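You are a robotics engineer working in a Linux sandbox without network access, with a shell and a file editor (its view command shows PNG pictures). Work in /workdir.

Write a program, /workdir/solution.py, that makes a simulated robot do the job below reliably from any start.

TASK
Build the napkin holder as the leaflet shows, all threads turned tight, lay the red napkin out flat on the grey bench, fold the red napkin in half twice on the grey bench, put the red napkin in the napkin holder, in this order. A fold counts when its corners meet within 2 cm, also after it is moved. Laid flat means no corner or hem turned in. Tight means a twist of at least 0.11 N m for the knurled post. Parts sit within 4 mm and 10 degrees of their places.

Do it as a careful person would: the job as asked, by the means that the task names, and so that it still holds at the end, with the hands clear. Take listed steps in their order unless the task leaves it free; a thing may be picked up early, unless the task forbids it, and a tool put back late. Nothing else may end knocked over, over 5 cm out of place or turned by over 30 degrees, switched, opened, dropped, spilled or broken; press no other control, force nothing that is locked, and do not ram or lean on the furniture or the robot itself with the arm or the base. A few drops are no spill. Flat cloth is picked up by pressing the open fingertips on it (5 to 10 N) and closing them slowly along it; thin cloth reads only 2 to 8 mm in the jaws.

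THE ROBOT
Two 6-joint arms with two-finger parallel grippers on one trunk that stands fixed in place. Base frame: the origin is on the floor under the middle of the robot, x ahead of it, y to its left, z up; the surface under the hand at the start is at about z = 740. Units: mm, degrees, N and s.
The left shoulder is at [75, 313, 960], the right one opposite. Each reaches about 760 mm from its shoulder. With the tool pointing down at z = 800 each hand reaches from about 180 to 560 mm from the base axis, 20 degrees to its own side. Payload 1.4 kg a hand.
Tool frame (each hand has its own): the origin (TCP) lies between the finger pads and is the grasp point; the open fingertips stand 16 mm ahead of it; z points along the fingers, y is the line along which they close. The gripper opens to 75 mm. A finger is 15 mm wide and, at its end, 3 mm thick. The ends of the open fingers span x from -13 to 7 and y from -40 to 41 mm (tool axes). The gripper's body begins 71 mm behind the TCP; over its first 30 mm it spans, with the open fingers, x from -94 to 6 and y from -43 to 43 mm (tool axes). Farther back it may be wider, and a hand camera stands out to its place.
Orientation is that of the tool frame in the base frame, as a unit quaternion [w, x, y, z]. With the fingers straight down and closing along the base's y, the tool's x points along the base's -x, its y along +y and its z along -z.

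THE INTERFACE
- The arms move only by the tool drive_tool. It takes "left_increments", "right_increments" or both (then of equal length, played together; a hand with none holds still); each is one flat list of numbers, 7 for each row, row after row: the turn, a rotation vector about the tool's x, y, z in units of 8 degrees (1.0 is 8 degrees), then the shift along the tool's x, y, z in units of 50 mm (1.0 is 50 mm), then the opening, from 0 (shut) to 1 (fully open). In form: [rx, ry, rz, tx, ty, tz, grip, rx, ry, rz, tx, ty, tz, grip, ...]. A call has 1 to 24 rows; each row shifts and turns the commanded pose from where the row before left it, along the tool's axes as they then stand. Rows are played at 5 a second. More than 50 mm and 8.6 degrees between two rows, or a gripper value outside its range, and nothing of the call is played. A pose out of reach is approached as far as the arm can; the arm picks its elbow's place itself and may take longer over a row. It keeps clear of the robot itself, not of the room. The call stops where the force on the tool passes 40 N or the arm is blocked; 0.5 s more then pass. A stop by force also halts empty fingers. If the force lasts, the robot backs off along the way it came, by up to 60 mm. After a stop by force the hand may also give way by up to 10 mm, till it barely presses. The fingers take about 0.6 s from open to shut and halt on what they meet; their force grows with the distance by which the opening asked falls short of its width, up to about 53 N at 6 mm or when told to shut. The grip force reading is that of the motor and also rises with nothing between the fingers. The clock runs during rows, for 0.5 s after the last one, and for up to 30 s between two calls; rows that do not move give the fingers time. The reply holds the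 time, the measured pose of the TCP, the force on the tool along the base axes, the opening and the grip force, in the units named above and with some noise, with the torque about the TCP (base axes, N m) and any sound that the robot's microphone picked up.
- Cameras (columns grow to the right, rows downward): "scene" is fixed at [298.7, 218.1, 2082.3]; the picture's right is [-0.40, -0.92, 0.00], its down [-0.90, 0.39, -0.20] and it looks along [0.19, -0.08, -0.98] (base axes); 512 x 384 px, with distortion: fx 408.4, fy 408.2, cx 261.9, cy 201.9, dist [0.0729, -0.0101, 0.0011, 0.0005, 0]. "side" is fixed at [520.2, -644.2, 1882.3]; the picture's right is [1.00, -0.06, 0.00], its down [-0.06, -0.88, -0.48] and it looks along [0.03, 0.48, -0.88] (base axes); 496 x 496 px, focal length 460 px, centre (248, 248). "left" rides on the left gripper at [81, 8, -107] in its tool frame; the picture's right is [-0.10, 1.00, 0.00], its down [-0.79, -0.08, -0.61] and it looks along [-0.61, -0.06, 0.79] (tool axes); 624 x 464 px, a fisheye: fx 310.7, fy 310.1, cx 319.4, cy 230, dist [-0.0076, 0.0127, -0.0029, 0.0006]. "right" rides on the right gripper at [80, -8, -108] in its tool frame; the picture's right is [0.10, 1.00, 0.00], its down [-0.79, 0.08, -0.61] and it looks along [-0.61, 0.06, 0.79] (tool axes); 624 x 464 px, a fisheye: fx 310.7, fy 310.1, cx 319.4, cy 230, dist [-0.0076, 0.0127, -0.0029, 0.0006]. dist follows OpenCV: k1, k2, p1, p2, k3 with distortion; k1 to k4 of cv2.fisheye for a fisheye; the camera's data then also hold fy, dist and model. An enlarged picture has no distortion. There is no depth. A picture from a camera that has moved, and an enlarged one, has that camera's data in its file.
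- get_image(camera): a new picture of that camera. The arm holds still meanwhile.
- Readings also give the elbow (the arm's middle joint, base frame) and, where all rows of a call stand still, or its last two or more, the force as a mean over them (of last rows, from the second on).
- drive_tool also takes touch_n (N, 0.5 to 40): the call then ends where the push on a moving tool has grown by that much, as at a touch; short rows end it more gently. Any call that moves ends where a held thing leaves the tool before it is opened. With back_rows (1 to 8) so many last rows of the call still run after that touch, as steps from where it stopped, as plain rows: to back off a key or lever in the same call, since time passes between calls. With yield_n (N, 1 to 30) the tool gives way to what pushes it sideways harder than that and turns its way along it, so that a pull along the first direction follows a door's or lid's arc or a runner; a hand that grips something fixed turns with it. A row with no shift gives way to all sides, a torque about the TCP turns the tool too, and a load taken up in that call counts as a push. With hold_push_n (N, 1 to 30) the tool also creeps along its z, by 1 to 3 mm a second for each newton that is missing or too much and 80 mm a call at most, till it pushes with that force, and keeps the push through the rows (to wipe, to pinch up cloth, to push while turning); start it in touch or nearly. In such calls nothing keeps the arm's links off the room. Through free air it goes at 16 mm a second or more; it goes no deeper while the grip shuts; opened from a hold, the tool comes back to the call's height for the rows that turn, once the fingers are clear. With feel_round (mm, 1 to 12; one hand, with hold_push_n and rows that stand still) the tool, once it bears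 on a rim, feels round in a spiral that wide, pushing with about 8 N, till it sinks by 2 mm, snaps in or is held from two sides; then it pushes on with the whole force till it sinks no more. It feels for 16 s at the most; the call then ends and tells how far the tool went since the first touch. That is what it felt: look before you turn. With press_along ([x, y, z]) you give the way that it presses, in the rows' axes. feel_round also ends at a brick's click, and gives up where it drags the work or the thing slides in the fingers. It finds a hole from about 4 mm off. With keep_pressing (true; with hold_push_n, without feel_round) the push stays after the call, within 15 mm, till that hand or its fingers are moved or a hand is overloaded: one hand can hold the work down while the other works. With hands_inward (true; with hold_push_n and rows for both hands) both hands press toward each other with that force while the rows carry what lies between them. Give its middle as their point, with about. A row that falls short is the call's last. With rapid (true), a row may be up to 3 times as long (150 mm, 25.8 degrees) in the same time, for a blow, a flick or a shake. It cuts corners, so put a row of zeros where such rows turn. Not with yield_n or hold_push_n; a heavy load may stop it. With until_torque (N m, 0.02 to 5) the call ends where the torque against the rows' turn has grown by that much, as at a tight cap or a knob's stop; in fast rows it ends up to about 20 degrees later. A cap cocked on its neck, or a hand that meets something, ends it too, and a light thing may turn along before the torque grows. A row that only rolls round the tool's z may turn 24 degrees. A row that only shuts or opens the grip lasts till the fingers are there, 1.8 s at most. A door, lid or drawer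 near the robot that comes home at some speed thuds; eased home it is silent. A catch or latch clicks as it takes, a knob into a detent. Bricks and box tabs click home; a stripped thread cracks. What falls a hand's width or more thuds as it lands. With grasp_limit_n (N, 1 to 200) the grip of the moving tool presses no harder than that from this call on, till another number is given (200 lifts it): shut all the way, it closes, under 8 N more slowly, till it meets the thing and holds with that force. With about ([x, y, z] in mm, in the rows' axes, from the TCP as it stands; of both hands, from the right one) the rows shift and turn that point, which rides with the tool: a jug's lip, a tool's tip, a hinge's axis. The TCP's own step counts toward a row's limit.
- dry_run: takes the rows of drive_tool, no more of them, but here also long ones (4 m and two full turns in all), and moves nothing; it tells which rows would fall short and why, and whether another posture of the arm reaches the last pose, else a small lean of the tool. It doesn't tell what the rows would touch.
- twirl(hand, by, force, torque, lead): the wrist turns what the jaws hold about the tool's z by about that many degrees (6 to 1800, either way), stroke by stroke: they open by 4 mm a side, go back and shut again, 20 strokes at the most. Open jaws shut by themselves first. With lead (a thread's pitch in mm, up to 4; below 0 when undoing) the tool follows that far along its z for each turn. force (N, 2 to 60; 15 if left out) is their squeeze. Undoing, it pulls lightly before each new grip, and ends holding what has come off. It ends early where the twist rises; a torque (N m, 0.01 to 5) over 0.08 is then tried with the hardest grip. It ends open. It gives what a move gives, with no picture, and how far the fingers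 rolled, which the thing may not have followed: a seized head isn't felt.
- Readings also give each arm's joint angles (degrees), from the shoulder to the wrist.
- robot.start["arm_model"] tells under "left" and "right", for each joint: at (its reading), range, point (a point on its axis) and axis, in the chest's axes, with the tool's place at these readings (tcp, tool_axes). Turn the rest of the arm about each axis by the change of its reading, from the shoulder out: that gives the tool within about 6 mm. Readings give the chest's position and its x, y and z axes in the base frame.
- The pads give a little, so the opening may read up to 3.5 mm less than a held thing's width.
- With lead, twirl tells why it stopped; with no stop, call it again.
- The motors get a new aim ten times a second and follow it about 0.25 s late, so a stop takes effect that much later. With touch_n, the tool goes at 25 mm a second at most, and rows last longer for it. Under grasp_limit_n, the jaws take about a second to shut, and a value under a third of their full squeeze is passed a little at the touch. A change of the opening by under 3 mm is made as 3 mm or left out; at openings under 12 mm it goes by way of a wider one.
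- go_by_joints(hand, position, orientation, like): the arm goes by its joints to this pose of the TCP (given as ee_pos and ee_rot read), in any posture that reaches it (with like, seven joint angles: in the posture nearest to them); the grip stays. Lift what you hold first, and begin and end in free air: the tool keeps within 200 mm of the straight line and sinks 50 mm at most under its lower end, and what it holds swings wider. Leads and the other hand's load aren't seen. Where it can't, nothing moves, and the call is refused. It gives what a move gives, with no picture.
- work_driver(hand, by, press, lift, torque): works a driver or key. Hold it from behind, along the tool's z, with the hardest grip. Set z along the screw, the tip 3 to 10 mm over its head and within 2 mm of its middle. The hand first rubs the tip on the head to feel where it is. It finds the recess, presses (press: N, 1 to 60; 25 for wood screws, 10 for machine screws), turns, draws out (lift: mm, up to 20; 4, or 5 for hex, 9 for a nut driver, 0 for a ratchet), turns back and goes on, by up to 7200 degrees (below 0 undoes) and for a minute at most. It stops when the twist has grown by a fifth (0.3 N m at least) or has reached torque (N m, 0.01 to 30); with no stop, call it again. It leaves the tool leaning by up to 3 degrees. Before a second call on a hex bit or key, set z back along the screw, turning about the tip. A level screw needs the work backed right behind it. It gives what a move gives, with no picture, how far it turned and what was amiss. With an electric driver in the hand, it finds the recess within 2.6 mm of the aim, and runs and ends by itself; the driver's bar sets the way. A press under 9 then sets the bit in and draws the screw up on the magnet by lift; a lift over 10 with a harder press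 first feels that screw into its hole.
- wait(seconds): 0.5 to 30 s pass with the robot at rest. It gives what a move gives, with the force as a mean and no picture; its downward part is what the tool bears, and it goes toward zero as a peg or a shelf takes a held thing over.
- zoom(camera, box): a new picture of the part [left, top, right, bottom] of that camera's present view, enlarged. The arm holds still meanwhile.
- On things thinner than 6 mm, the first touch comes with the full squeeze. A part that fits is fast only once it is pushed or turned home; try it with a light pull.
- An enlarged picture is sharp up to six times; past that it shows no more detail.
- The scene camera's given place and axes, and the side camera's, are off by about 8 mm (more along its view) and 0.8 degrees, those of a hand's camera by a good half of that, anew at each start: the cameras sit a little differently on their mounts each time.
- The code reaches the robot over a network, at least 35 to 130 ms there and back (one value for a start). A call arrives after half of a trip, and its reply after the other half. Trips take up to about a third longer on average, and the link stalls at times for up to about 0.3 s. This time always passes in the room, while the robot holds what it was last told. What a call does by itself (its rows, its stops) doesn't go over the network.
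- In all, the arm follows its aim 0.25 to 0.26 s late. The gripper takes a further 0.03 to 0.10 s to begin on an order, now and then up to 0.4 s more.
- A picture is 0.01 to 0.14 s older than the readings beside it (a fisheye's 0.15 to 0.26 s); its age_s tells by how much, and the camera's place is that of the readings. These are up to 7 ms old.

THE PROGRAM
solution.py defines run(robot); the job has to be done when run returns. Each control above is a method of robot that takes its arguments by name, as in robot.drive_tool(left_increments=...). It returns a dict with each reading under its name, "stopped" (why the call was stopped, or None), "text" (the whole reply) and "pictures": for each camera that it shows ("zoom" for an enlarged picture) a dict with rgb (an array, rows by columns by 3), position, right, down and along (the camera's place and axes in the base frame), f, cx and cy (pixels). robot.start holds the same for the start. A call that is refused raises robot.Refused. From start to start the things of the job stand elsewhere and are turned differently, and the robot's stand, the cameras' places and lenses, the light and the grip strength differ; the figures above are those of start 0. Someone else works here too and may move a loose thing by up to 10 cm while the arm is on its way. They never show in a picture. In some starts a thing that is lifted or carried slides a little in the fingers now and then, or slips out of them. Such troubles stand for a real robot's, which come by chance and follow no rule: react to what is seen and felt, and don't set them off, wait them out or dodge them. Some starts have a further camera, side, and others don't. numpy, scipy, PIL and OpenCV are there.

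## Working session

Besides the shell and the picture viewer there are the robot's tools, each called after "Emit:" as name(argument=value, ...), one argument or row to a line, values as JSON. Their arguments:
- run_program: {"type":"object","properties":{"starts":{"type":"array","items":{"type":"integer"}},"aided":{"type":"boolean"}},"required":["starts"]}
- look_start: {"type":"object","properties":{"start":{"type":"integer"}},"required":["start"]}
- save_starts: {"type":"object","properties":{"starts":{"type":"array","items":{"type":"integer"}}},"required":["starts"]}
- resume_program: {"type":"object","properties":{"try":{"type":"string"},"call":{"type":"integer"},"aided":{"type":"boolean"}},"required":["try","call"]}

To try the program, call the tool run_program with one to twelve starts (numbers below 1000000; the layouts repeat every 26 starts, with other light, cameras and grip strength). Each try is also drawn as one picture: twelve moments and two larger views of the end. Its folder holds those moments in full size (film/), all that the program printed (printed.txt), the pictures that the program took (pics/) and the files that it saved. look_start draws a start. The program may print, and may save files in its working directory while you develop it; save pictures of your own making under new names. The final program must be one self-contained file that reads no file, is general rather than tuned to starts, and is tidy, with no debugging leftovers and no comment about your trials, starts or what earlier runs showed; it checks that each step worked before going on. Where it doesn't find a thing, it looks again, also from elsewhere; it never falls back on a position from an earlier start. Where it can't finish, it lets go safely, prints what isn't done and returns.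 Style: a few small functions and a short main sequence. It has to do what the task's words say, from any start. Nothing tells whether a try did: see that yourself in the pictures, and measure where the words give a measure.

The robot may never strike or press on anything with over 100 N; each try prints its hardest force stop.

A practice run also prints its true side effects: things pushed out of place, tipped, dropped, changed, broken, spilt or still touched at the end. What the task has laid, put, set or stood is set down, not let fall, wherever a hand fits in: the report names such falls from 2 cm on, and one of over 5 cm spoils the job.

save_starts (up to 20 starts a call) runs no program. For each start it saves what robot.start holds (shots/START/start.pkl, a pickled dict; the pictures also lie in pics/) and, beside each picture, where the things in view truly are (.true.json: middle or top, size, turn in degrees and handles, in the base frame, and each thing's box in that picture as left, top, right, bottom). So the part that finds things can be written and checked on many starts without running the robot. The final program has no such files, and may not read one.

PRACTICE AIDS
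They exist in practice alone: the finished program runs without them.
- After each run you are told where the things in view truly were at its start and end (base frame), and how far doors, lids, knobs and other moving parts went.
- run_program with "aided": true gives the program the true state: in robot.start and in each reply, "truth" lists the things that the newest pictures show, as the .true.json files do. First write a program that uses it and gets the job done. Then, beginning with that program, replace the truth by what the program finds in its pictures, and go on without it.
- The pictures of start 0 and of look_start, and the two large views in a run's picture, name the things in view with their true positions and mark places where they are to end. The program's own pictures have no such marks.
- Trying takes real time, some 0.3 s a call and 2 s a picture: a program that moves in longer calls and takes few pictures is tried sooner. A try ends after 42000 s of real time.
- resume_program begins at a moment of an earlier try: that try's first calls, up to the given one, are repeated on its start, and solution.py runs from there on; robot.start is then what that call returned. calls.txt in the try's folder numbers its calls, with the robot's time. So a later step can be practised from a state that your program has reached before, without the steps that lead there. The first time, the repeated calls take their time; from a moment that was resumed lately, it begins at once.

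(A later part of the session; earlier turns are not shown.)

```bash
cd /workdir && cat > tests/iron1.py <<'E'
@guard
def run(robot):
    cur['t0'] = robot.t0
    room, _ = restore(robot, '155_start141', 162); cur['room'] = room
    for p in room.parts: p.kind = {'post': POST, 'rail': RAIL}.get(p.kind.name, PLATE); p.balls = p.kind.balls
    room.rig.heard = ''
    for i in range(3):
        c = find_napkin(room); tip = min(c.tips, key=lambda t: norm(t.place - c.tc[1, :2]))
        say('corner', c.tc[1] - np.r_[tip.place, 740], 'angle', round(tip.angle), 'true', round(tip.true, 2))
        if i == 2: break
        move = cur['move'] = min((Iron(room, tip).plan(hand) for hand in room.rig.hands), key=lambda m: m.cost); move.end = move.start
        say(move.cost, list(move.grips)[0].name); move.play(c)
def watch_pinch(rig, name): snap(cur['room'], name, [h.name for h in cur['move'].grips])
E
python3 build.py tests/hooks.py tests/full0.py tests/iron1.py && cd dev && ../py - <<'E'
from fake import *
room=setup('155_start141',162); c=cl('155_start141','n03'); lib.watch_pinch=lambda *a: None
tip=min(c.tips,key=lambda t:norm(t.place-c.tc[1])); print(tip)
m=min((Iron(room, tip).plan(hand) for hand in room.rig.hands), key=lambda m: m.cost); print(m.cost); room.rig.heard=''; m.play(c)
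E
```

```text
Tip(place=array([ 338.69, -181.94]), ways=array([[ 1.  , -0.05],
       [ 0.04,  1.  ]]), angle=np.float64(139.23140239031235), true=np.float64(0.7539089281612529), likely=np.float64(0.7539089281612529))
0.0
   ironed [-58.27  13.7  -19.63] [0 0 0]
```

Emit:
resume_program(
  try="155_start141",
  call=162,
  aided=true,
)

```text
start 141: the program ran to its end; ended at 327 s after 24 calls; force stops 0; side effects: none; picture: runs/160_start141/film.png
truly, at the start (base frame, mm): napkin holder middle [503.0, -443.0, 752.0], turned 88.0 degrees; name plate middle [421.0, 345.0, 769.0], turned -110.0 degrees; wire rail middle [605.0, 315.0, 778.0], turned -110.0 degrees; knurled post middle [527.0, 320.0, 760.0], turned 72.0 degrees; wire rail middle [581.0, 249.0, 778.0], turned -110.0 degrees; knurled post middle [341.0, 263.0, 751.0], turned 38.0 degrees; red napkin middle [532.0, -27.0, 758.0], its own corners [[565.0, 5.0, 741.0], [623.0, -92.0, 744.0], [531.0, -133.0, 741.0], [401.0, 71.0, 741.0]], 27% lying open; grey bench top [698.0, -120.0, 740.0], turned -90.0 degrees; napkin holder top [503.0, -443.0, 752.0], turned 88.0 degrees; rail board middle [542.0, 301.0, 755.0], turned -110.0 degrees
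truly, at the end (base frame, mm): napkin holder middle [503.0, -443.0, 752.0], turned 88.0 degrees; name plate middle [421.0, 345.0, 769.0], turned -110.0 degrees; wire rail middle [605.0, 315.0, 778.0], turned -110.0 degrees; knurled post middle [527.0, 320.0, 760.0], turned 72.0 degrees; wire rail middle [581.0, 249.0, 778.0], turned -110.0 degrees; knurled post middle [341.0, 263.0, 751.0], turned 38.0 degrees; red napkin middle [487.0, -58.0, 744.0], its own corners [[544.0, -237.0, 741.0], [315.0, -211.0, 760.0], [367.0, -23.0, 741.0], [566.0, 78.0, 754.0]], 67% lying open; grey bench top [698.0, -120.0, 740.0], turned -90.0 degrees; napkin holder top [503.0, -443.0, 752.0], turned 88.0 degrees; rail board middle [542.0, 301.0, 755.0], turned -110.0 degrees
corner [13.9 14.5 20. ] angle 138 true 0.8
0.0 right
corner [14.4 14.8 20. ] angle 138 true 0.84
0.0 right
corner [14.4 14.4 20. ] angle 137 true 0.86
```

```bash
cd /workdir; grep -E "ironed|open" runs/160_start141/log.txt; cd dev; ../py jp.py 160 4 1.5 "(170,180,470,420)" 141/n01_before_right 141/n01_shut_right 141/n02_before_right 141/n02_shut_right
```

```text
n01 open 0.64 share 0.65 size [303. 335.]: sim 290 real 1 call 164
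   ironed [-29.5   1.3   0.8] [ 0.2  0.6 13.6]
   ironed [-29.9   0.5   1. ] [ 1.8  1.  15.3]
```

View /workdir/a.png

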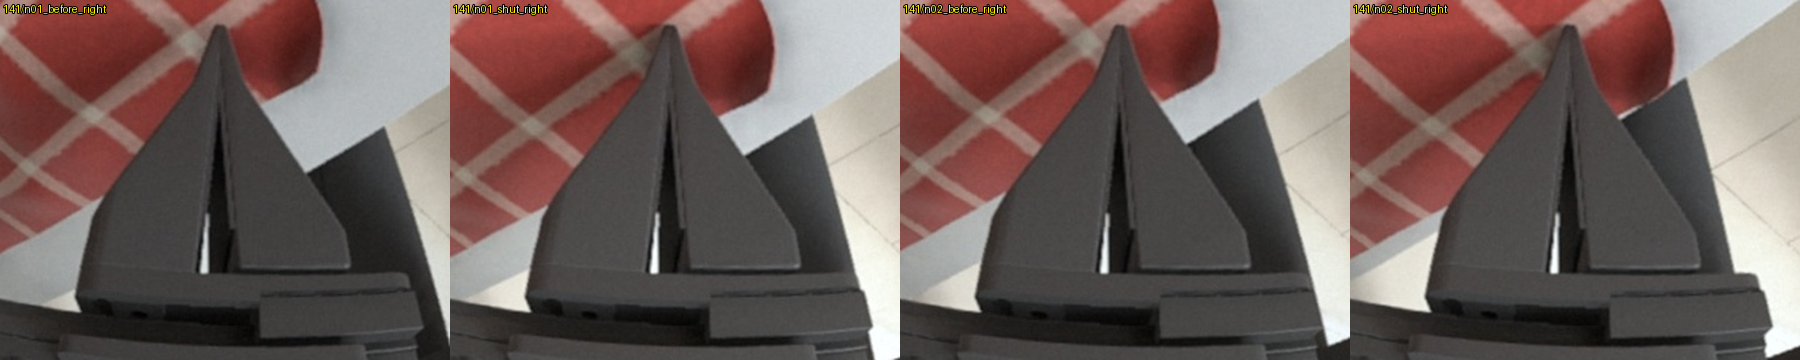

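```bash
cd /workdir && cat >> tests/iron1.py <<'E'
RUN = int(_os.getcwd().split('/')[-1][:3]) if 'start' in _os.getcwd() else 161
def play(self, cloth):
    rig = self.room.rig
    self.approach(cloth, dict.fromkeys(self.grips, 0))
    (hand, path), = self.paths(0).items(); out = -self.start[:3, 0]
    hand.go(moved(path[0], 10 * Z), 20); hand.settle(moved(path[0], 10 * Z), 1.5, 2)
    base = moved(hand.aim, -10 * Z)
    def row(x, z, f, o=0, tilt=0):
        tool = moved(base @ pose(FINGERTIPS) @ turn(X, -tilt * np.sign(base[:3, 1] @ out)) @ pose(-FINGERTIPS), x * out + z * Z)
        return hand.pushing(tool, -f * Z, FINGERTIPS), o
    if RUN % 2:
        for x in (16, 22, 28, 34):
            rig.drive({hand: [row(x - 6, 1, 0), row(x - 5, 12, 0), row(x, 10, 0), row(x, 0, 0), row(x, 0, 5), row(x, 0, 10), row(x, 0, 10)]}); watch_pinch(rig, f'p{x}')
    else:
        rig.drive({hand: [row(0, 0, 0, 0, 8), row(0, 0, 4, 0, 8), row(0, 0, 8, 0, 8)] + [row(o / 2, o / 14, 8, o, 8) for o in (12, 18, 24)]}); watch_pinch(rig, 'p16')
        rig.drive({hand: [row(o / 2, o / 14, 8, o, 8) for o in (32, 32)]}); watch_pinch(rig, 'p22')
        rig.drive({hand: [row(16, 1, 8, 32, 4), row(16, 0, 12, 32, 0), row(16, 0, 12, 32, -3)]}); watch_pinch(rig, 'p28')
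        rig.drive({hand: [row(o / 2, 0, 12, o, 0) for o in (36, 40, 44, 44)]}); watch_pinch(rig, 'p34')
    sweep(rig, {hand: [moved(hand.pose, rise * Z) for rise in (0, 10, 50)]}, 20); watch_pinch(rig, 'up')
Iron.play = play
E
sed -i 's/range(3):/range(2):/; s/if i == 2: break/if i == 1: break/' tests/iron1.py; python3 build.py tests/hooks.py tests/full0.py tests/iron1.py
```

```text
(no output)
```

Emit:
resume_program(
  try="155_start141",
  call=162,
  aided=true,
)

```text
start 141: the program ran to its end; ended at 313 s after 18 calls; force stops 0; side effects: none; picture: runs/161_start141/film.png
truly, at the start (base frame, mm): napkin holder middle [503.0, -443.0, 752.0], turned 88.0 degrees; name plate middle [421.0, 345.0, 769.0], turned -110.0 degrees; wire rail middle [605.0, 315.0, 778.0], turned -110.0 degrees; knurled post middle [527.0, 320.0, 760.0], turned 72.0 degrees; wire rail middle [581.0, 249.0, 778.0], turned -110.0 degrees; knurled post middle [341.0, 263.0, 751.0], turned 38.0 degrees; red napkin middle [532.0, -27.0, 758.0], its own corners [[565.0, 5.0, 741.0], [623.0, -92.0, 744.0], [531.0, -133.0, 741.0], [401.0, 71.0, 741.0]], 27% lying open; grey bench top [698.0, -120.0, 740.0], turned -90.0 degrees; napkin holder top [503.0, -443.0, 752.0], turned 88.0 degrees; rail board middle [542.0, 301.0, 755.0], turned -110.0 degrees
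truly, at the end (base frame, mm): napkin holder middle [503.0, -443.0, 752.0], turned 88.0 degrees; name plate middle [421.0, 345.0, 769.0], turned -110.0 degrees; wire rail middle [605.0, 315.0, 778.0], turned -110.0 degrees; knurled post middle [527.0, 320.0, 760.0], turned 72.0 degrees; wire rail middle [581.0, 249.0, 778.0], turned -110.0 degrees; knurled post middle [341.0, 263.0, 751.0], turned 38.0 degrees; red napkin middle [524.0, -26.0, 745.0], its own corners [[583.0, -203.0, 741.0], [347.0, -184.0, 755.0], [405.0, 9.0, 741.0], [594.0, 100.0, 761.0]], 64% lying open; grey bench top [698.0, -120.0, 740.0], turned -90.0 degrees; napkin holder top [503.0, -443.0, 752.0], turned 88.0 degrees; rail board middle [542.0, 301.0, 755.0], turned -110.0 degrees
corner [14.  14.2 20. ] angle 138 true 0.84
0.0 right
corner [ 7.   7.1 15. ] angle 118 true 0.89
```

Emit:
resume_program(
  try="155_start141",
  call=162,
  aided=true,
)

```text
start 141: the program ran to its end; ended at 311 s after 18 calls; force stops 0; side effects: none; picture: runs/162_start141/film.png
truly, at the start (base frame, mm): napkin holder middle [503.0, -443.0, 752.0], turned 88.0 degrees; name plate middle [421.0, 345.0, 769.0], turned -110.0 degrees; wire rail middle [605.0, 315.0, 778.0], turned -110.0 degrees; knurled post middle [527.0, 320.0, 760.0], turned 72.0 degrees; wire rail middle [581.0, 249.0, 778.0], turned -110.0 degrees; knurled post middle [341.0, 263.0, 751.0], turned 38.0 degrees; red napkin middle [532.0, -27.0, 758.0], its own corners [[565.0, 5.0, 741.0], [623.0, -92.0, 744.0], [531.0, -133.0, 741.0], [401.0, 71.0, 741.0]], 27% lying open; grey bench top [698.0, -120.0, 740.0], turned -90.0 degrees; napkin holder top [503.0, -443.0, 752.0], turned 88.0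 degrees; rail board middle [542.0, 301.0, 755.0], turned -110.0 degrees
truly, at the end (base frame, mm): napkin holder middle [503.0, -443.0, 752.0], turned 88.0 degrees; name plate middle [421.0, 345.0, 769.0], turned -110.0 degrees; wire rail middle [605.0, 315.0, 778.0], turned -110.0 degrees; knurled post middle [527.0, 320.0, 760.0], turned 72.0 degrees; wire rail middle [581.0, 249.0, 778.0], turned -110.0 degrees; knurled post middle [341.0, 263.0, 751.0], turned 38.0 degrees; red napkin middle [524.0, -26.0, 745.0], its own corners [[584.0, -202.0, 741.0], [350.0, -183.0, 754.0], [405.0, 9.0, 741.0], [594.0, 100.0, 761.0]], 64% lying open; grey bench top [698.0, -120.0, 740.0], turned -90.0 degrees; napkin holder top [503.0, -443.0, 752.0], turned 88.0 degrees; rail board middle [542.0, 301.0, 755.0], turned -110.0 degrees
corner [14.  14.2 20. ] angle 138 true 0.84
0.0 right
corner [ 7.   7.5 14. ] angle 122 true 0.89
```

```bash
cd /workdir/dev; for r in 161 162; do ../py jp.py $r 5 1.6 "(240,170,460,320)" 141/n01_p16_right 141/n01_p22_right 141/n01_p28_right 141/n01_p34_right 141/n01_up_right; cp ../a.png /tmp/a$r.png; done; ../py -c "
import cv2,numpy as np
cv2.imwrite('/workdir/a.png',np.vstack([cv2.imread(f'/tmp/a{r}.png') for r in (161,162)]))"
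```

```text
(no output)
```

View /workdir/a.png

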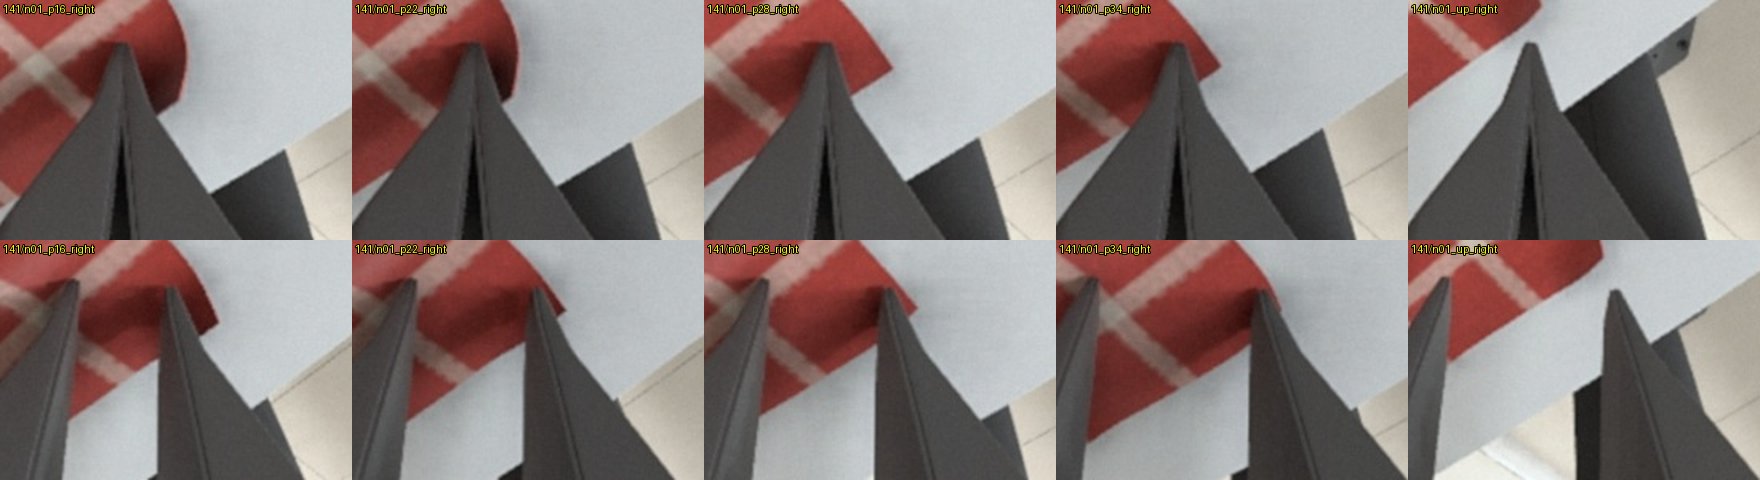

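```bash
cd /workdir && ./py - <<'E'
s=open('/workdir/tests/iron1.py').read()
a=s.index("    if RUN % 2:"); b=s.index("    sweep(rig, {hand: [moved(hand.pose")
s=s[:a]+'''    def dab(x, y=0, f=10):
        r = lambda *a: (moved(row(*a)[0], y * self.start[:3, 1]), 0)
        rig.drive({hand: [r(x, 11, 0), r(x, 0, 0), r(x, 0, f / 2), r(x, 0, f), r(x, 0, f)]}); return lambda: rig.drive({hand: [r(x, 1, 0), r(x, 12, 0)]})
    for x in (16, 22): dab(x)()
    if RUN % 2:
        up = dab(30); watch_pinch(rig, 'p16'); rig.update(rig.robot.wait(seconds=20)); up()
    else:
        for i, (x, y) in enumerate([(28, 0), (16, 12), (22, 12), (27, 10), (16, -12), (22, -12), (27, -10), (16, 22), (16, -22), (33, 0)]):
            up = dab(x, y, 20); watch_pinch(rig, f'q{i}'); up()
'''+s[b:]
open('/workdir/tests/iron1.py','w').write(s)
E
python3 build.py tests/hooks.py tests/full0.py tests/iron1.py
```

```text
(no output)
```

Emit:
resume_program(
  try="155_start141",
  call=162,
  aided=true,
)

```text
start 141: the program ran to its end; ended at 333 s after 18 calls; force stops 0; side effects: none; picture: runs/163_start141/film.png
truly, at the start (base frame, mm): napkin holder middle [503.0, -443.0, 752.0], turned 88.0 degrees; name plate middle [421.0, 345.0, 769.0], turned -110.0 degrees; wire rail middle [605.0, 315.0, 778.0], turned -110.0 degrees; knurled post middle [527.0, 320.0, 760.0], turned 72.0 degrees; wire rail middle [581.0, 249.0, 778.0], turned -110.0 degrees; knurled post middle [341.0, 263.0, 751.0], turned 38.0 degrees; red napkin middle [532.0, -27.0, 758.0], its own corners [[565.0, 5.0, 741.0], [623.0, -92.0, 744.0], [531.0, -133.0, 741.0], [401.0, 71.0, 741.0]], 27% lying open; grey bench top [698.0, -120.0, 740.0], turned -90.0 degrees; napkin holder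 top [503.0, -443.0, 752.0], turned 88.0 degrees; rail board middle [542.0, 301.0, 755.0], turned -110.0 degrees
truly, at the end (base frame, mm): napkin holder middle [503.0, -443.0, 752.0], turned 88.0 degrees; name plate middle [421.0, 345.0, 769.0], turned -110.0 degrees; wire rail middle [605.0, 315.0, 778.0], turned -110.0 degrees; knurled post middle [527.0, 320.0, 760.0], turned 72.0 degrees; wire rail middle [581.0, 249.0, 778.0], turned -110.0 degrees; knurled post middle [341.0, 263.0, 751.0], turned 38.0 degrees; red napkin middle [524.0, -26.0, 745.0], its own corners [[584.0, -203.0, 741.0], [348.0, -184.0, 756.0], [405.0, 9.0, 741.0], [594.0, 100.0, 761.0]], 64% lying open; grey bench top [698.0, -120.0, 740.0], turned -90.0 degrees; napkin holder top [503.0, -443.0, 752.0], turned 88.0 degrees; rail board middle [542.0, 301.0, 755.0], turned -110.0 degrees
corner [14.  14.2 20. ] angle 138 true 0.84
0.0 right
corner [ 7.4  7.2 16. ] angle 120 true 0.9
```

Emit:
resume_program(
  try="155_start141",
  call=162,
  aided=true,
)

```text
start 141: the program ran to its end; ended at 339 s after 44 calls; force stops 0; side effects: none; picture: runs/164_start141/film.png
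truly, at the start (base frame, mm): napkin holder middle [503.0, -443.0, 752.0], turned 88.0 degrees; name plate middle [421.0, 345.0, 769.0], turned -110.0 degrees; wire rail middle [605.0, 315.0, 778.0], turned -110.0 degrees; knurled post middle [527.0, 320.0, 760.0], turned 72.0 degrees; wire rail middle [581.0, 249.0, 778.0], turned -110.0 degrees; knurled post middle [341.0, 263.0, 751.0], turned 38.0 degrees; red napkin middle [532.0, -27.0, 758.0], its own corners [[565.0, 5.0, 741.0], [623.0, -92.0, 744.0], [531.0, -133.0, 741.0], [401.0, 71.0, 741.0]], 27% lying open; grey bench top [698.0, -120.0, 740.0], turned -90.0 degrees; napkin holder top [503.0, -443.0, 752.0], turned 88.0 degrees; rail board middle [542.0, 301.0, 755.0], turned -110.0 degrees
truly, at the end (base frame, mm): napkin holder middle [503.0, -443.0, 752.0], turned 88.0 degrees; name plate middle [421.0, 345.0, 769.0], turned -110.0 degrees; wire rail middle [605.0, 315.0, 778.0], turned -110.0 degrees; knurled post middle [527.0, 320.0, 760.0], turned 72.0 degrees; wire rail middle [581.0, 249.0, 778.0], turned -110.0 degrees; knurled post middle [341.0, 263.0, 751.0], turned 38.0 degrees; red napkin middle [524.0, -26.0, 745.0], its own corners [[584.0, -203.0, 741.0], [348.0, -184.0, 755.0], [405.0, 9.0, 741.0], [594.0, 100.0, 761.0]], 64% lying open; grey bench top [698.0, -120.0, 740.0], turned -90.0 degrees; napkin holder top [503.0, -443.0, 752.0], turned 88.0 degrees; rail board middle [542.0, 301.0, 755.0], turned -110.0 degrees
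corner [14.  14.2 20. ] angle 138 true 0.84
0.0 right
corner [ 7.5  7.3 15. ] angle 120 true 0.9
```

```bash
cd /workdir && ./py - <<'E'
s=open('/workdir/tests/iron1.py').read()
a=s.index("    def dab("); b=s.index("    sweep(rig, {hand: [moved(hand.pose")
s=s[:a]+'''    x0, wide, least = [(0, 33, 12), (8, 27, 13)][RUN % 2]
    rig.drive({hand: [row(x0, 0, 0, 0, 8), row(x0, 0, 4, 0, 8), row(x0, 0, 8, 0, 8)] + [row(x0 + o / 2, o / 14, 8, o, 8) for o in (12, 18, 24, wide, wide)]
               + [row(x0 + wide / 2, 1, 8, wide, 4), row(x0 + wide / 2, 0, 12, wide, 0), row(x0 + wide / 2, 0, 12, wide, 0)]}); watch_pinch(rig, 'p16')
    rig.drive({hand: [row(x0 + wide / 2, 0, 12, o, 0) for o in (*np.linspace(wide, least, 5), least)]}); watch_pinch(rig, 'p22')
    rig.drive({hand: [row(x0 + wide / 2, 0, 12, o, 0) for o in (*np.linspace(least, wide + 3, 5), wide + 3)]}); watch_pinch(rig, 'p28')
'''+s[b:]
open('/workdir/tests/iron1.py','w').write(s)
E
python3 build.py tests/hooks.py tests/full0.py tests/iron1.py
```

```text
(no output)
```

Emit:
resume_program(
  try="155_start141",
  call=162,
  aided=true,
)

```text
start 141: the program ran to its end; ended at 312 s after 16 calls; force stops 0; side effects: none; picture: runs/165_start141/film.png
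truly, at the start (base frame, mm): napkin holder middle [503.0, -443.0, 752.0], turned 88.0 degrees; name plate middle [421.0, 345.0, 769.0], turned -110.0 degrees; wire rail middle [605.0, 315.0, 778.0], turned -110.0 degrees; knurled post middle [527.0, 320.0, 760.0], turned 72.0 degrees; wire rail middle [581.0, 249.0, 778.0], turned -110.0 degrees; knurled post middle [341.0, 263.0, 751.0], turned 38.0 degrees; red napkin middle [532.0, -27.0, 758.0], its own corners [[565.0, 5.0, 741.0], [623.0, -92.0, 744.0], [531.0, -133.0, 741.0], [401.0, 71.0, 741.0]], 27% lying open; grey bench top [698.0, -120.0, 740.0], turned -90.0 degrees; napkin holder top [503.0, -443.0, 752.0], turned 88.0 degrees; rail board middle [542.0, 301.0, 755.0], turned -110.0 degrees
truly, at the end (base frame, mm): napkin holder middle [503.0, -443.0, 752.0], turned 88.0 degrees; name plate middle [421.0, 345.0, 769.0], turned -110.0 degrees; wire rail middle [605.0, 315.0, 778.0], turned -110.0 degrees; knurled post middle [527.0, 320.0, 760.0], turned 72.0 degrees; wire rail middle [581.0, 249.0, 778.0], turned -110.0 degrees; knurled post middle [341.0, 263.0, 751.0], turned 38.0 degrees; red napkin middle [522.0, -28.0, 745.0], its own corners [[580.0, -206.0, 741.0], [343.0, -189.0, 747.0], [403.0, 7.0, 741.0], [595.0, 100.0, 761.0]], 64% lying open; grey bench top [698.0, -120.0, 740.0], turned -90.0 degrees; napkin holder top [503.0, -443.0, 752.0], turned 88.0 degrees; rail board middle [542.0, 301.0, 755.0], turned -110.0 degrees
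corner [14.  14.2 20. ] angle 138 true 0.84
0.0 right
corner [1.5 2.  7. ] angle 97 true 0.92
```

Emit:
resume_program(
  try="155_start141",
  call=162,
  aided=true,
)

```text
start 141: the program ran to its end; ended at 313 s after 16 calls; force stops 0; side effects: none; picture: runs/166_start141/film.png
truly, at the start (base frame, mm): napkin holder middle [503.0, -443.0, 752.0], turned 88.0 degrees; name plate middle [421.0, 345.0, 769.0], turned -110.0 degrees; wire rail middle [605.0, 315.0, 778.0], turned -110.0 degrees; knurled post middle [527.0, 320.0, 760.0], turned 72.0 degrees; wire rail middle [581.0, 249.0, 778.0], turned -110.0 degrees; knurled post middle [341.0, 263.0, 751.0], turned 38.0 degrees; red napkin middle [532.0, -27.0, 758.0], its own corners [[565.0, 5.0, 741.0], [623.0, -92.0, 744.0], [531.0, -133.0, 741.0], [401.0, 71.0, 741.0]], 27% lying open; grey bench top [698.0, -120.0, 740.0], turned -90.0 degrees; napkin holder top [503.0, -443.0, 752.0], turned 88.0 degrees; rail board middle [542.0, 301.0, 755.0], turned -110.0 degrees
truly, at the end (base frame, mm): napkin holder middle [503.0, -443.0, 752.0], turned 88.0 degrees; name plate middle [421.0, 345.0, 769.0], turned -110.0 degrees; wire rail middle [605.0, 315.0, 778.0], turned -110.0 degrees; knurled post middle [527.0, 320.0, 760.0], turned 72.0 degrees; wire rail middle [581.0, 249.0, 778.0], turned -110.0 degrees; knurled post middle [341.0, 263.0, 751.0], turned 38.0 degrees; red napkin middle [521.0, -30.0, 745.0], its own corners [[579.0, -208.0, 741.0], [346.0, -184.0, 749.0], [401.0, 5.0, 741.0], [595.0, 100.0, 760.0]], 64% lying open; grey bench top [698.0, -120.0, 740.0], turned -90.0 degrees; napkin holder top [503.0, -443.0, 752.0], turned 88.0 degrees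; rail board middle [542.0, 301.0, 755.0], turned -110.0 degrees
corner [14.  14.2 20. ] angle 138 true 0.84
0.0 right
corner [-3.4  4.5  9. ] angle 105 true 0.22
```

```bash
cd /workdir/dev; for r in 165 166; do ../py jp.py $r 4 1.6 "(240,170,460,320)" 141/n01_p16_right 141/n01_p22_right 141/n01_p28_right 141/n01_up_right; cp ../a.png /tmp/a$r.png; done; ../py -c "
import cv2,numpy as np
cv2.imwrite('/workdir/a.png',np.vstack([cv2.imread(f'/tmp/a{r}.png') for r in (165,166)]))"
```

```text
(no output)
```

View /workdir/a.png

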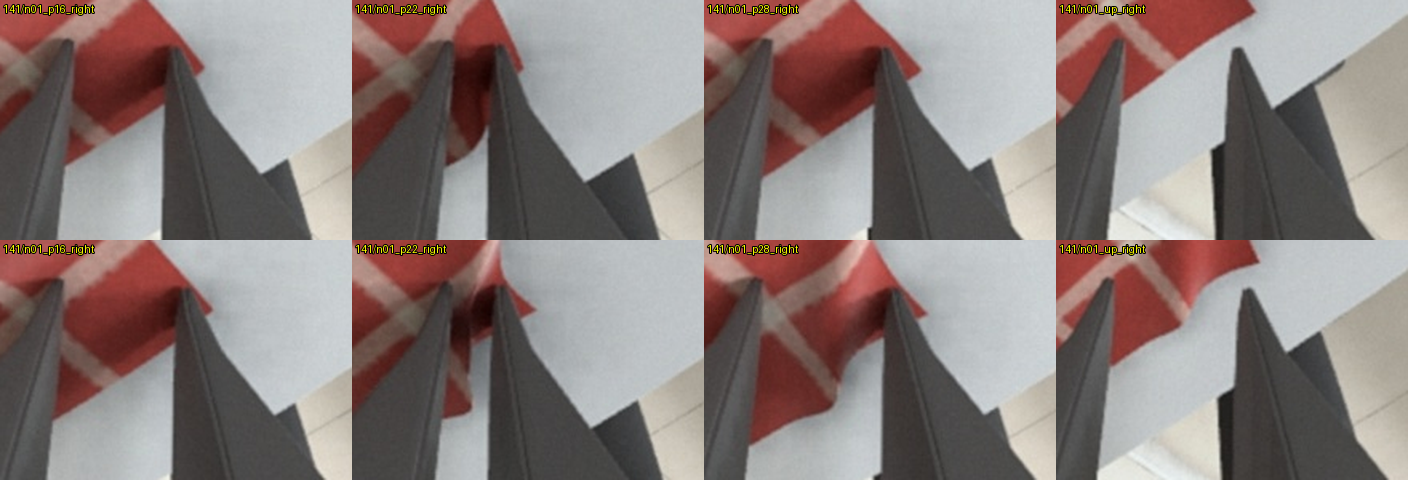

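```bash
cd /workdir && ./py - <<'E'
from sub import sub
s=open('/workdir/src/h_handling.py').read()
a=s.index("class Iron(Carry):"); b=s.index("def take_pleats(")
s=s[:a]+'''class Iron(Carry):
    """Flatten a corner that has curled up: one finger pins the cloth while the other opens over the curl. A small arch then bends it the other way."""

    parting = 32
    # The jaws' way out toward the corner, their rise, press and opening, and the tilt that lifts the outer finger.
    strokes = ([(0, 0, force, 0, 8) for force in (0, 4, 8)] + [(width / 2, width / 14, 8, width, 8) for width in (12, 18, 23, 27, 27)]
               + [(13.5, 1, 8, 27, 4)] + [(13.5, 0, 12, width, 0) for width in (27, 27, 22, 17, 13, 13, 13, 17, 22, 27, 31, 31)])

    def __init__(self, room, tip):
        inward = unit(tip.ways.sum(0))
        super().__init__(room, [[Pinch(tip.place + 34 * inward, inward, opening=self.parting)]], inward)
        self.stops = np.array([self.start, self.start @ shift(-14)])

    def play(self, cloth):
        self.approach(cloth, dict.fromkeys(self.grips, 0))
        (hand, (tool, _)), = self.paths(0).items()
        hand.go(moved(tool, 24 * Z), 20)
        hand.settle(moved(tool, 24 * Z + seen_shift(hand, cloth, self.grips[hand][1], 0 * Z)), 1.5, 4)
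        rest, outward = moved(hand.aim, -24 * Z), -self.start[:3, 0]
        self.room.rig.drive({hand: [(hand.pushing(moved(tilted(rest, -outward[:2], tilt), way * outward + rise * Z), -force * Z, FINGERTIPS), width)
                                    for way, rise, force, width, tilt in [(0, 10, 0, 0, 4), *self.strokes]]})
        sweep(self.room.rig, {hand: [moved(hand.pose, rise * Z) for rise in (0, 10, 50)]}, 20)


def tilted(tool, way, by):
    """The tool with the finger that stands ahead on a way lowered."""
    return tool @ pose(FINGERTIPS) @ turn(X, by * np.sign(tool[:2, 1] @ way)) @ pose(-FINGERTIPS)


'''+s[b:]
open('/workdir/src/h_handling.py','w').write(s)
sub('h_handling.py','''        tools = {hand: moved(tool @ pose(FINGERTIPS) @ turn(X, tilts[hand] * np.sign(tool[:2, 1] @ pinch.closing)) @ pose(-FINGERTIPS), 8 * Z + deeper[hand])
                 for hand, (tool, pinch) in targets.items()}
''','''        tools = {hand: moved(tilted(tool, pinch.closing, tilts[hand]), 8 * Z + deeper[hand]) for hand, (tool, pinch) in targets.items()}
''')
sub('i_napkin.py','if tip.true > 0.2 * 0.5 ** leeway])','if tip.true > 0.2 * 0.5 ** leeway and tip.angle < CURLED + leeway])')
sub('i_napkin.py','''def is_flat(''','''def plan_ironing(room, tip):
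    iron = min((Iron(room, tip).plan(hand) for hand in room.rig.hands), key=lambda iron: iron.cost)
    return iron if iron.grips else None


def is_flat(''')
s=open('/workdir/src/i_napkin.py').read()
a=s.index("def spread(room, folded):"); b=s.index("def bare_brim(")
s=s[:a]+'''def next_spreading(room, cloth, moves):
    """The move that is due after the moves so far, and its letter: r for a rough pull, h for one by a hem, s for a smoothing, i for an ironing."""
    lays, lately = moves.rpartition("r")[2].count("h"), moves[len(moves.rstrip("si")):]
    curls, irons, smoothings = [tip for tip in cloth.tips if tip.true > 0.4 and tip.angle > CURLED], lately.count("i"), lately.count("s")
    if curls and irons < 2 and cloth.share > 0.6 and (iron := plan_ironing(room, curls[-irons])):
        return iron, "i"
    if curls and cloth.share > 0.85:
        lays = 2
    elif (lays or cloth.share > 0.9) and cloth.share > (0.7, 0.7, 0.88, 0.93, 2)[smoothings] and not is_flat(cloth):
        if slide := plan_smoothing(room, cloth, smoothings in (0, 3)):
            return slide, "s"
    drape = plan_spread(room, cloth, lays)
    return drape, "h" if drape.pull is HEM_PULL else "r"


def spread(room, folded):
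    """Lift the napkin and pull it out, and smooth what is nearly flat, till it lies flat where it can be folded. Returns how it lies."""
    moves, drags = "", itertools.count()

    def step():
        nonlocal moves
        cloth = find_napkin(room)
        if is_flat(cloth, np.clip(2 * (moves.count("h") + moves.count("i") - 1), 0, 6)) and plan_first_fold(room, cloth).grips:
            return cloth
        expect(room.rig.reply["time"] < PATIENCE, "it has taken too long")
        if lane(room, room.holder) < LANE - 40 and not in_holder(room, cloth.outline).any() and next(drags) < 2:
            return move_holder(room, cloth, roomy)
        unfolding = folded and not moves and cloth.share < 0.55 and plan_unfolding(room, cloth)
        move, letter = (unfolding, "r") if unfolding else next_spreading(room, cloth, moves)
        moves += letter
        move.play(cloth)
        room.mishaps //= 2
    return persist(room, "lay the napkin out flat", step, lambda: let_go_and_look(room), 12)


'''+s[b:]
open('/workdir/src/i_napkin.py','w').write(s)
E
grep -n "def persist" -A24 src/*.py | cut -d- -f3- | cut -c1-170; ./py dev/f2log.py 159 | cut -c1-230
```

```text
src/f_assemble.py:638:def persist(room, what, step, recover, most=10):
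    """Take steps till one has a result, and return that; after a mishap, recover first."""
    room.mishaps, amiss = 0, False
    for _ in range(3 * most):
        try:
            if amiss:
                recover()
            amiss = False
            result = step()
            if result:
                return result
        except Mishap as mishap:
            print(f"Trying again: {mishap}.")
            room.mishaps, amiss = room.mishaps + 1, True
        if room.mishaps > most:
            break
        checkpoint(room, what)
    if amiss:
        recover()
    raise Failed(f"I could not {what}")


def build_holder(room):
    """Fit the parts in the leaflet's order."""
    list_parts(room)
106 B 9:(3,8) 193 378 6 4 -1 3 1 | (-4,0 0.99) (4,17 0.85) L0.0/0.0 R1.6/1.4 (11,-9 0.89) L3.8/-4.7 
      hang  22  49 x   3   23   25  -10 y  82   73   62   84 z-182 -180 -189 -163 |  17  48 x 189  189  198  162 y  76   69   55   8
107 C 9:(3,7) 193 379 2 6 -2 5 1 | (-4,-2 0.99) (1,9 0.82) L5.1/1.3 R1.6/1.6 (-1,2 0.92) L4.3/1.3 
      hang   9  33 x -17    9    9  -23 y  85   78   76   82 z-178 -176 -171 -172 |   6  16 x 172  173  169  158 y  95   92   88   9
107 A 24:(13,18) 192 381 6 10 10 12 0 | (-4,-2 0.99) (4,18 0.80) L3.5/-4.3 R1.6/1.1 
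      hang  28  66 x  21   -8  -19  -29 y  59   76   85   90 z-185 -180 -180 -154
132 A 9:(4,12) 191 376 8 7 1 5 2 | (-4,-1 0.99) (5,14 0.86) L3.0/1.7 R1.9/-1.2 
      hang  14  35 x -22    1    3  -32 y  72   74   66   64 z-185 -184 -178 -180 |   5  12 x 172  172  167  160 y  99   98   98   9
133 B 13:(6,17) 190 378 7 7 -2 7 2 | (-3,-1 0.99) (2,10 0.87) L3.1/-1.8 R1.9/3.5 
      hang  20  39 x  -4   14   16  -22 y  91   87   71   79 z-181 -179 -168 -172 |  10  18 x 169  169  158  152 y  97   93   83   9
133 C 31:(8,19) 191 378 6 8 -0 5 3 | (-4,-2 0.99) (6,18 0.82) L3.1/0.9 R3.7/3.7 
      hang  21  45 x  14   -8  -21  -31 y  87   76   89   83 z-166 -166 -177 -171 |  12  23 x 161  153  165  152 y  94   79   98   9
158 C 9:(4,13) 193 382 5 5 1 8 2 | (-4,0 0.99) (4,12 0.85) STOP L0.0/0.0 R2.3/1.2 (-9,6 0.94) L2.3/3.3 
      hang  68 161 x   9   43   17  -36 y -65   -6   88   85 z-209 -209 -170 -170 |  52 174 x 225  229  166  156 y -67  -15   97   9
158 A 23:(7,21) 191 383 11 5 2 2 7 | (-4,-1 0.99) (1,11 0.83) L4.2/1.5 R2.7/-6.5 
      hang  19  41 x   4   20  -19  -14 y  82   81   76   87 z-175 -164 -174 -177 |   5   9 x 174  168  166  174 y  80   82   80   8
159 A 14:(6,17) 192 377 14 9 -1 8 1 | (-4,0 0.99) (1,7 0.83) L3.8/0.7 R1.7/0.5 
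      hang  12  40 x -14   17   18  -21 y  85   83   79   76 z-179 -176 -168 -175 |   6  12 x 169  171  165  162 y  94   98   93   9
184 B 14:(22,30) 192 383 13 7 12 0 11 | (-6,-3 0.97) (0,7 0.82) L1.9/11.0 R2.3/-3.5 (2,5 0.83) L2.3/9.6 (-10,10 0.81) L6.1/3.7 (0,9 0.77) L1.5/4.5 
      hang  65 156 x -67  -10    1    2 y  93   66   32  -33 z-147 -170 -209 -209 |  67 165 x 116  149  196  189 y 117   86   38  -3
185 C 11:(16,21) 194 379 14 16 11 9 2 | (-4,-2 0.99) (2,7 0.79) L2.1/-0.5 R3.6/2.3 
      hang  17  49 x -17   21   19  -27 y  83   80   65   70 z-180 -175 -173 -177 |  10  14 x 171  171  169  162 y  92   92   78   8
54 A 9:(10,14) 193 377 11 11 4 6 4 | (-5,0 0.99) (4,10 0.84) L3.5/2.3 R2.9/1.7 
      hang  14  35 x -15    5   12  -23 y  94   92   89   85 z-174 -173 -165 -166 |   8  16 x 178  178  174  162 y  88   88   85   8
54 B 23:(5,10) 194 374 10 7 0 6 2 | (-4,0 0.99) (1,8 0.80) L3.2/3.9 R2.9/0.4 
      hang   9  22 x  -8  -14  -22  -29 y  84   80   84   80 z-172 -181 -184 -179 |   8  17 x 168  175  176  159 y  92   90   93   9
55 B 10:(5,16) 194 372 5 5 -2 2 1 | (-2,0 0.99) (2,9 0.86) L2.2/0.2 R1.6/3.2 
      hang  24  49 x -13   22   14  -25 y  91   85   70   73 z-179 -173 -160 -169 |   5  23 x 166  165  152  149 y  98   97   86   8
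55 C 25:(11,19) 192 371 14 8 -1 -1 2 | (-1,1 0.99) (1,6 0.75) L3.8/-2.8 R2.0/-5.0 
      hang  26  69 x -25  -27   18   24 y  80   94   53   61 z-169 -157 -190 -166 |  17  49 x 148  142  180  157 y  89  105   74   8
80 C 11:(13,22) 201 375 12 18 1 8 2 | (-3,-5 0.98) (5,15 0.80) L2.3/1.5 R1.8/24.8 (-3,14 0.81) R1.8/-12.5 (-3,13 0.81) R1.8/-11.2 (-4,12 0.75) R2.1/-6.6 
      hang  23  56 x -25   20   17  -35 y  88   81   59   73 z-177 -176 -170 -177 |  13  23 x 161  164  153  150 y  50   56   41   3
81 A 11:(5,7) 192 379 4 6 1 3 0 | (-3,1 0.99) (-4,10 0.87) STOP L0.0/0.0 R1.9/12.1 (18,-1 0.82) (-9,9 0.87) L2.1/-2.4 R1.7/-0.6 
      hang  13 146 x  -7   47   47  -19 y  39  121  121   33 z-209 -119 -113 -209 |  28 138 x 222  144  141  196 y   5  119  116   -
```

```bash
cd /workdir && cat > dev/twlog.py <<'E'
import re,glob,sys
import numpy as np
def st(l):
    m=re.search(r'x(.*) y(.*) z(.{15})',l); return np.array([[float(v) for v in re.findall(r'-?\d+',g)[:4]] for g in m.groups()]).T
def diffs(p):
    o=np.argsort(-p[:,1]); out=[]
    for pr in (o[:2],o[2:]):
        lo,hi=sorted(pr,key=lambda i:p[i,2]); out.append('(%3d %3d %2d)'%tuple(p[hi]-p[lo]))
    return ' '.join(out)
for f in sorted(glob.glob(f'/workdir/runs/{sys.argv[1]}_start*/log.txt')):
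    t=open(f).read()
    for m in re.finditer(r'STORY w\n(.*?)STORY (b\S+)',t,re.S):
        L=m[1].split('\n'); g=lambda k:[l for l in L if l.startswith(k)]
        if not g('ST laid'): continue
        print(f.split('start')[1][:3].strip('/'),diffs(st(g('ST from')[0])),'|',diffs(st(g('ST shut')[-1])),'|',diffs(st(g('ST laid')[0])),m[2],' '.join(l.split()[1][0]+l.split()[-1] for l in g('   pinched')))
E
./py dev/twlog.py 159
```

```text
106 (  0  -5  1) ( -1  -1  0) | ( -6  -8  1) ( -1   4  1) | ( -6  -6  1) ( -1   3  1) b5,4,-0 l1.6 r1.6
107 ( -4  -5  1) ( -3   1  1) | ( -4  -5  1) ( -2   2  1) | ( -4  -7  1) ( -1   2  1) b1,6,-3 l1.6 r2.2
107 (  3 -12  5) (  0  -4  1) | (  0 -17  5) (-14  -1  5) | ( -2 -17  6) (-13  -2  5) b5,9,8 l1.6 r1.9
132 (  1  -7  2) (  1  -1  0) | ( -4 -10  2) ( -4   3  1) | ( -7 -12  1) ( -3   2  1) b9,10,3 l1.5 r1.5
133 ( -1  -5 10) ( -2   3  1) | ( -9  -9 10) ( -2   4  1) | (-10 -11 10) ( -1   6  1) b6,7,-2 l1.6 r1.6
133 (  0  -1  1) ( 16  -9  3) | ( -4  -5  1) ( 14  -6  4) | ( -6  -6  2) ( 18  -7  3) b6,6,-1 l1.6 r1.6
158 (  1  -9  1) ( -2  -3  0) | ( -4 -13  1) ( -5   1  1) | ( -4 -12  1) ( -4   1  1) b6,6,1 l1.5 r1.5
158 ( -5   3  1) ( -3  -4  0) | ( 21  -4  0) ( -2   7  1) | ( 21  -5  0) ( -2   8  1) b11,6,3 l1.5 r1.5
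159 (  2   0  0) (  0   1  4) | (  1  -1  1) (  0   1  4) | (  0  -1  1) (  1   1  4) b1,0,-1 l1.9 r2.1
159 (  0  -1  1) (  1   1  4) | ( -3  -1  1) (  3   1  3) | ( -3  -1  1) (  2   1  4) b1,1,-1 l1.9 r1.9
159 ( -3  -1  1) (  2   1  4) | ( -9 -16  1) (  3   2  3) | (-13 -13  1) (  3   4  3) b14,9,-2 l1.7 r1.9
184 ( -2   2  5) ( -7  12 13) | (-12   4  7) ( -7  14 13) | (-12   4  6) (-10  15 13) b4,2,1 l1.5 r1.5
184 (-12   3  6) ( -9  15 13) | (-22   3  5) (-19  24 12) | (-20   5  6) (-21  19 13) b11,7,11 l1.5 r1.5
185 ( -1  -1  5) ( -3   5  1) | ( -1  -2  6) ( -2   6  1) | ( -1  -2  6) ( -3   6  1) b1,1,-1 l1.7 r1.7
185 ( -1  -2  6) ( -3   6  1) | (-11 -13  3) (-14   5  2) | (-15 -13  5) (-15   6  2) b15,15,12 l1.7 r1.8
185 ( -3  -9  1) (  1   0  2) | ( -3  -9  1) ( -2   3  2) | ( -3  -9  1) ( -4   2  1) b-1,2,3 l3.8 r1.6
54 (  0 -10  1) ( -2   0  5) | ( -8 -11  1) ( -5   6  6) | (-10 -11  1) ( -5   7  6) b12,11,4 l1.6 r1.8
54 (  4  -1  0) (  0  -1  0) | (  3   7  1) ( -3   1  1) | (  6  10  1) (  0   4  1) b10,8,-0 l1.6 r1.6
55 ( -3  -5 13) ( -1   3  1) | ( -6  -7 13) ( -2   4  1) | ( -8  -6 13) ( -1   5  1) b6,7,-2 l1.6 r1.8
55 ( -2   0  1) (  0  -8  1) | (-14   3  1) (  1  -9  0) | ( 18  -5  0) (  0   9  1) b14,8,-1 l1.6 r2.0
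80 (  2  -6  1) (  0   4 11) | (  0  -8  1) ( -1   4 10) | ( -2  -9  1) ( -1   4 11) b4,2,-1 l1.6 r1.6
80 ( -1  -9  1) ( -1   4 11) | (-16 -11  1) ( -2   5  9) | (-18 -13  1) ( -2   9 10) b10,16,2 l1.6 r1.6
81 (  1  -3  7) ( -1  -2  0) | ( -2  -3  6) ( -1  -1  0) | ( -3  -3  5) ( -1  -1  0) b2,0,-1 l1.9 r1.9
81 ( -3  -3  5) ( -1  -1  0) | ( -6  -2  6) ( -1  -2  0) | ( -5  -3  4) ( -5  -1  0) b5,6,1 l1.7 r1.9
```

```bash
cd /workdir && ./py - <<'E'
from sub import sub
sub('i_napkin.py','LAB = dict(opening=44, inset=10)\n','LAB = dict(aside=80)\n')
sub('i_napkin.py','opening=LAB["opening"]','opening=48')
sub('i_napkin.py','(np.clip(folds.brim(cloth, folds.opened) - 2, 6.5, 9), LAB["inset"])','(np.clip(folds.brim(cloth, folds.opened) - 2, 7.5, 9), 10)')
sub('i_napkin.py','for aside in (80, -80)]','for aside in (LAB["aside"], -LAB["aside"])]')
sub('g_cloth.py','* (scores[best] > 0.75)','* (scores[best] > (0.96 if pinch.brim and guess.any() else 0.75))')
sub('tests/hooks.py',"else 'w' if isinstance(d, Tweak) else","else 'w' if isinstance(d, Tweak) else 'i' if isinstance(d, Iron) else")
sub('tests/hooks.py',"Drape.play, Slide.play, Tweak.play = player(Drape.play), player(Slide.play), player(Tweak.play)","Drape.play, Slide.play, Tweak.play, Iron.play = player(Drape.play), player(Slide.play), player(Tweak.play), player(Iron.play)")
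sub('tests/hooks.py',"""        tell(f'FLAT{(_tm.time() - cur["t0"]) / 60:.0f}');""","""        cur['rounds'] = cur.get('rounds', start_no()) + 1; LAB['aside'] = (80, 115)[cur['rounds'] % 2]
        tell(f'FLAT{(_tm.time() - cur["t0"]) / 60:.0f}/{LAB["aside"]}');""")
sub('tests/hooks.py','CAP = 5100','CAP = 8700')
E
cat dog.sh; cat dev/labsmoke.py; sed -n '/^def second_drape/,/^$/p' src/i_napkin.py
```

```text
#!/bin/bash
# dog.sh RUN: stop all tries when several of them hit a bug
for i in $(seq 1 600); do sleep 30; n=$(grep -l BUG /workdir/runs/$1_start*/story.txt 2>/dev/null | wc -l); [ $n -ge 4 ] && { echo all > /workdir/stop; exit; }
e=$(grep -L END /workdir/runs/$1_start*/story.txt 2>/dev/null | wc -l); [ $i -gt 20 -a $e -eq 0 ] && exit; done
# labsmoke.py tests... : build with the fake feed, run, print the story, then build for real
import sys,os,subprocess,shutil
os.chdir('/workdir'); subprocess.run(['python3','build.py','tests/fakefeed.py',*sys.argv[2:]],check=True); src=open('solution.py').read()
subprocess.run(['python3','build.py',*sys.argv[2:]],check=True)
d=f'/tmp/000_start{sys.argv[1]}'; shutil.rmtree(d,ignore_errors=True); os.makedirs(d); os.chdir(d)
import types; m=types.ModuleType('sol'); sys.modules['sol']=m; exec(compile(src,'sol','exec'),m.__dict__)
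f=object.__new__(m._fk.Fake); f.start=m._fk.shot(3); m.run(f); print(open('story.txt').read())
t=open('log.txt').read()
if 'Traceback' in t: print(t[t.index('Traceback'):][:1500])
def second_drape(room, brim, closed):
    pinches = brim._replace(opening=48, tilt=-0.6, brim=True, leans=(20, 27)), closed._replace(opening=48, tilt=-0.6)
    return fold_drape(room, pinches, ((400, 110), (390, 10), (450, 10)), 0)
```

```bash
cd /workdir/dev && cat > spchk.py <<'E'
from fake import *
import io,contextlib
def ckn(run,name): return int(re.search(rf'checkpoint {name}: call (\d+)',open(f'/workdir/runs/{run}/log.txt').read())[1])
lib.watch_pinch=lib.watch_hang=lambda *a: None; lib.seen_shift=lambda h,c,p,g: g
for it in sys.argv[1:]:
    r,s,n,moves=it.split('/'); run=f'{r}_start{s}'; name=f'n{int(n):02d}'
    room=setup(run,ckn(run,name)); room.rig.heard=''; c=cl(run,name); t=time.process_time()
    with contextlib.redirect_stdout(io.StringIO()):
        m,l=(plan_unfolding(room,c),'u') if moves=='u' else next_spreading(room,c,moves); t=time.process_time()-t; m.play(c)
    P=[g[1].place for g in m.grips.values()]
    print(it,'flat',is_flat(c),l,'cost %.0f t %.0f'%(m.cost,t),[p.round() for p in P],'off',[round(norm(c.tc-p).min()) for p in P],'end',at(m.stops[-1])[:2].round(),round(heading(m.stops[-1,:3,1])+90))
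E
(../py spchk.py 154/41/6/rh 154/41/7/rhi 154/41/10/rhii 154/41/21/rhiir 154/41/2/r 154/36/2/r 154/49/2/r 154/47/1/ 154/46/1/ > /tmp/s0 2>&1 & ../py spchk.py 159/184/6/rhs 159/133/25/rhs 159/81/20/rhs 159/132/17/u 159/54/13/u 159/159/18/u 159/185/17/u 159/107/13/u 159/133/35/u 159/185/18/r 154/43/2/r 154/48/1/ > /tmp/s1 2>&1; wait); cat /tmp/s0 /tmp/s1 | sed 's/array//g' | cut -c1-170
```

```text
Traceback (most recent call last):
  File "/workdir/dev/spchk.py", line 9, in <module>
    m,l=(plan_unfolding(room,c),'u') if moves=='u' else next_spreading(room,c,moves); t=time.process_time()-t; m.play(c)
                                                        ^^^^^^^^^^^^^^
NameError: name 'next_spreading' is not defined
Traceback (most recent call last):
  File "/workdir/dev/spchk.py", line 9, in <module>
    m,l=(plan_unfolding(room,c),'u') if moves=='u' else next_spreading(room,c,moves); t=time.process_time()-t; m.play(c)
                                                        ^^^^^^^^^^^^^^
NameError: name 'next_spreading' is not defined
```

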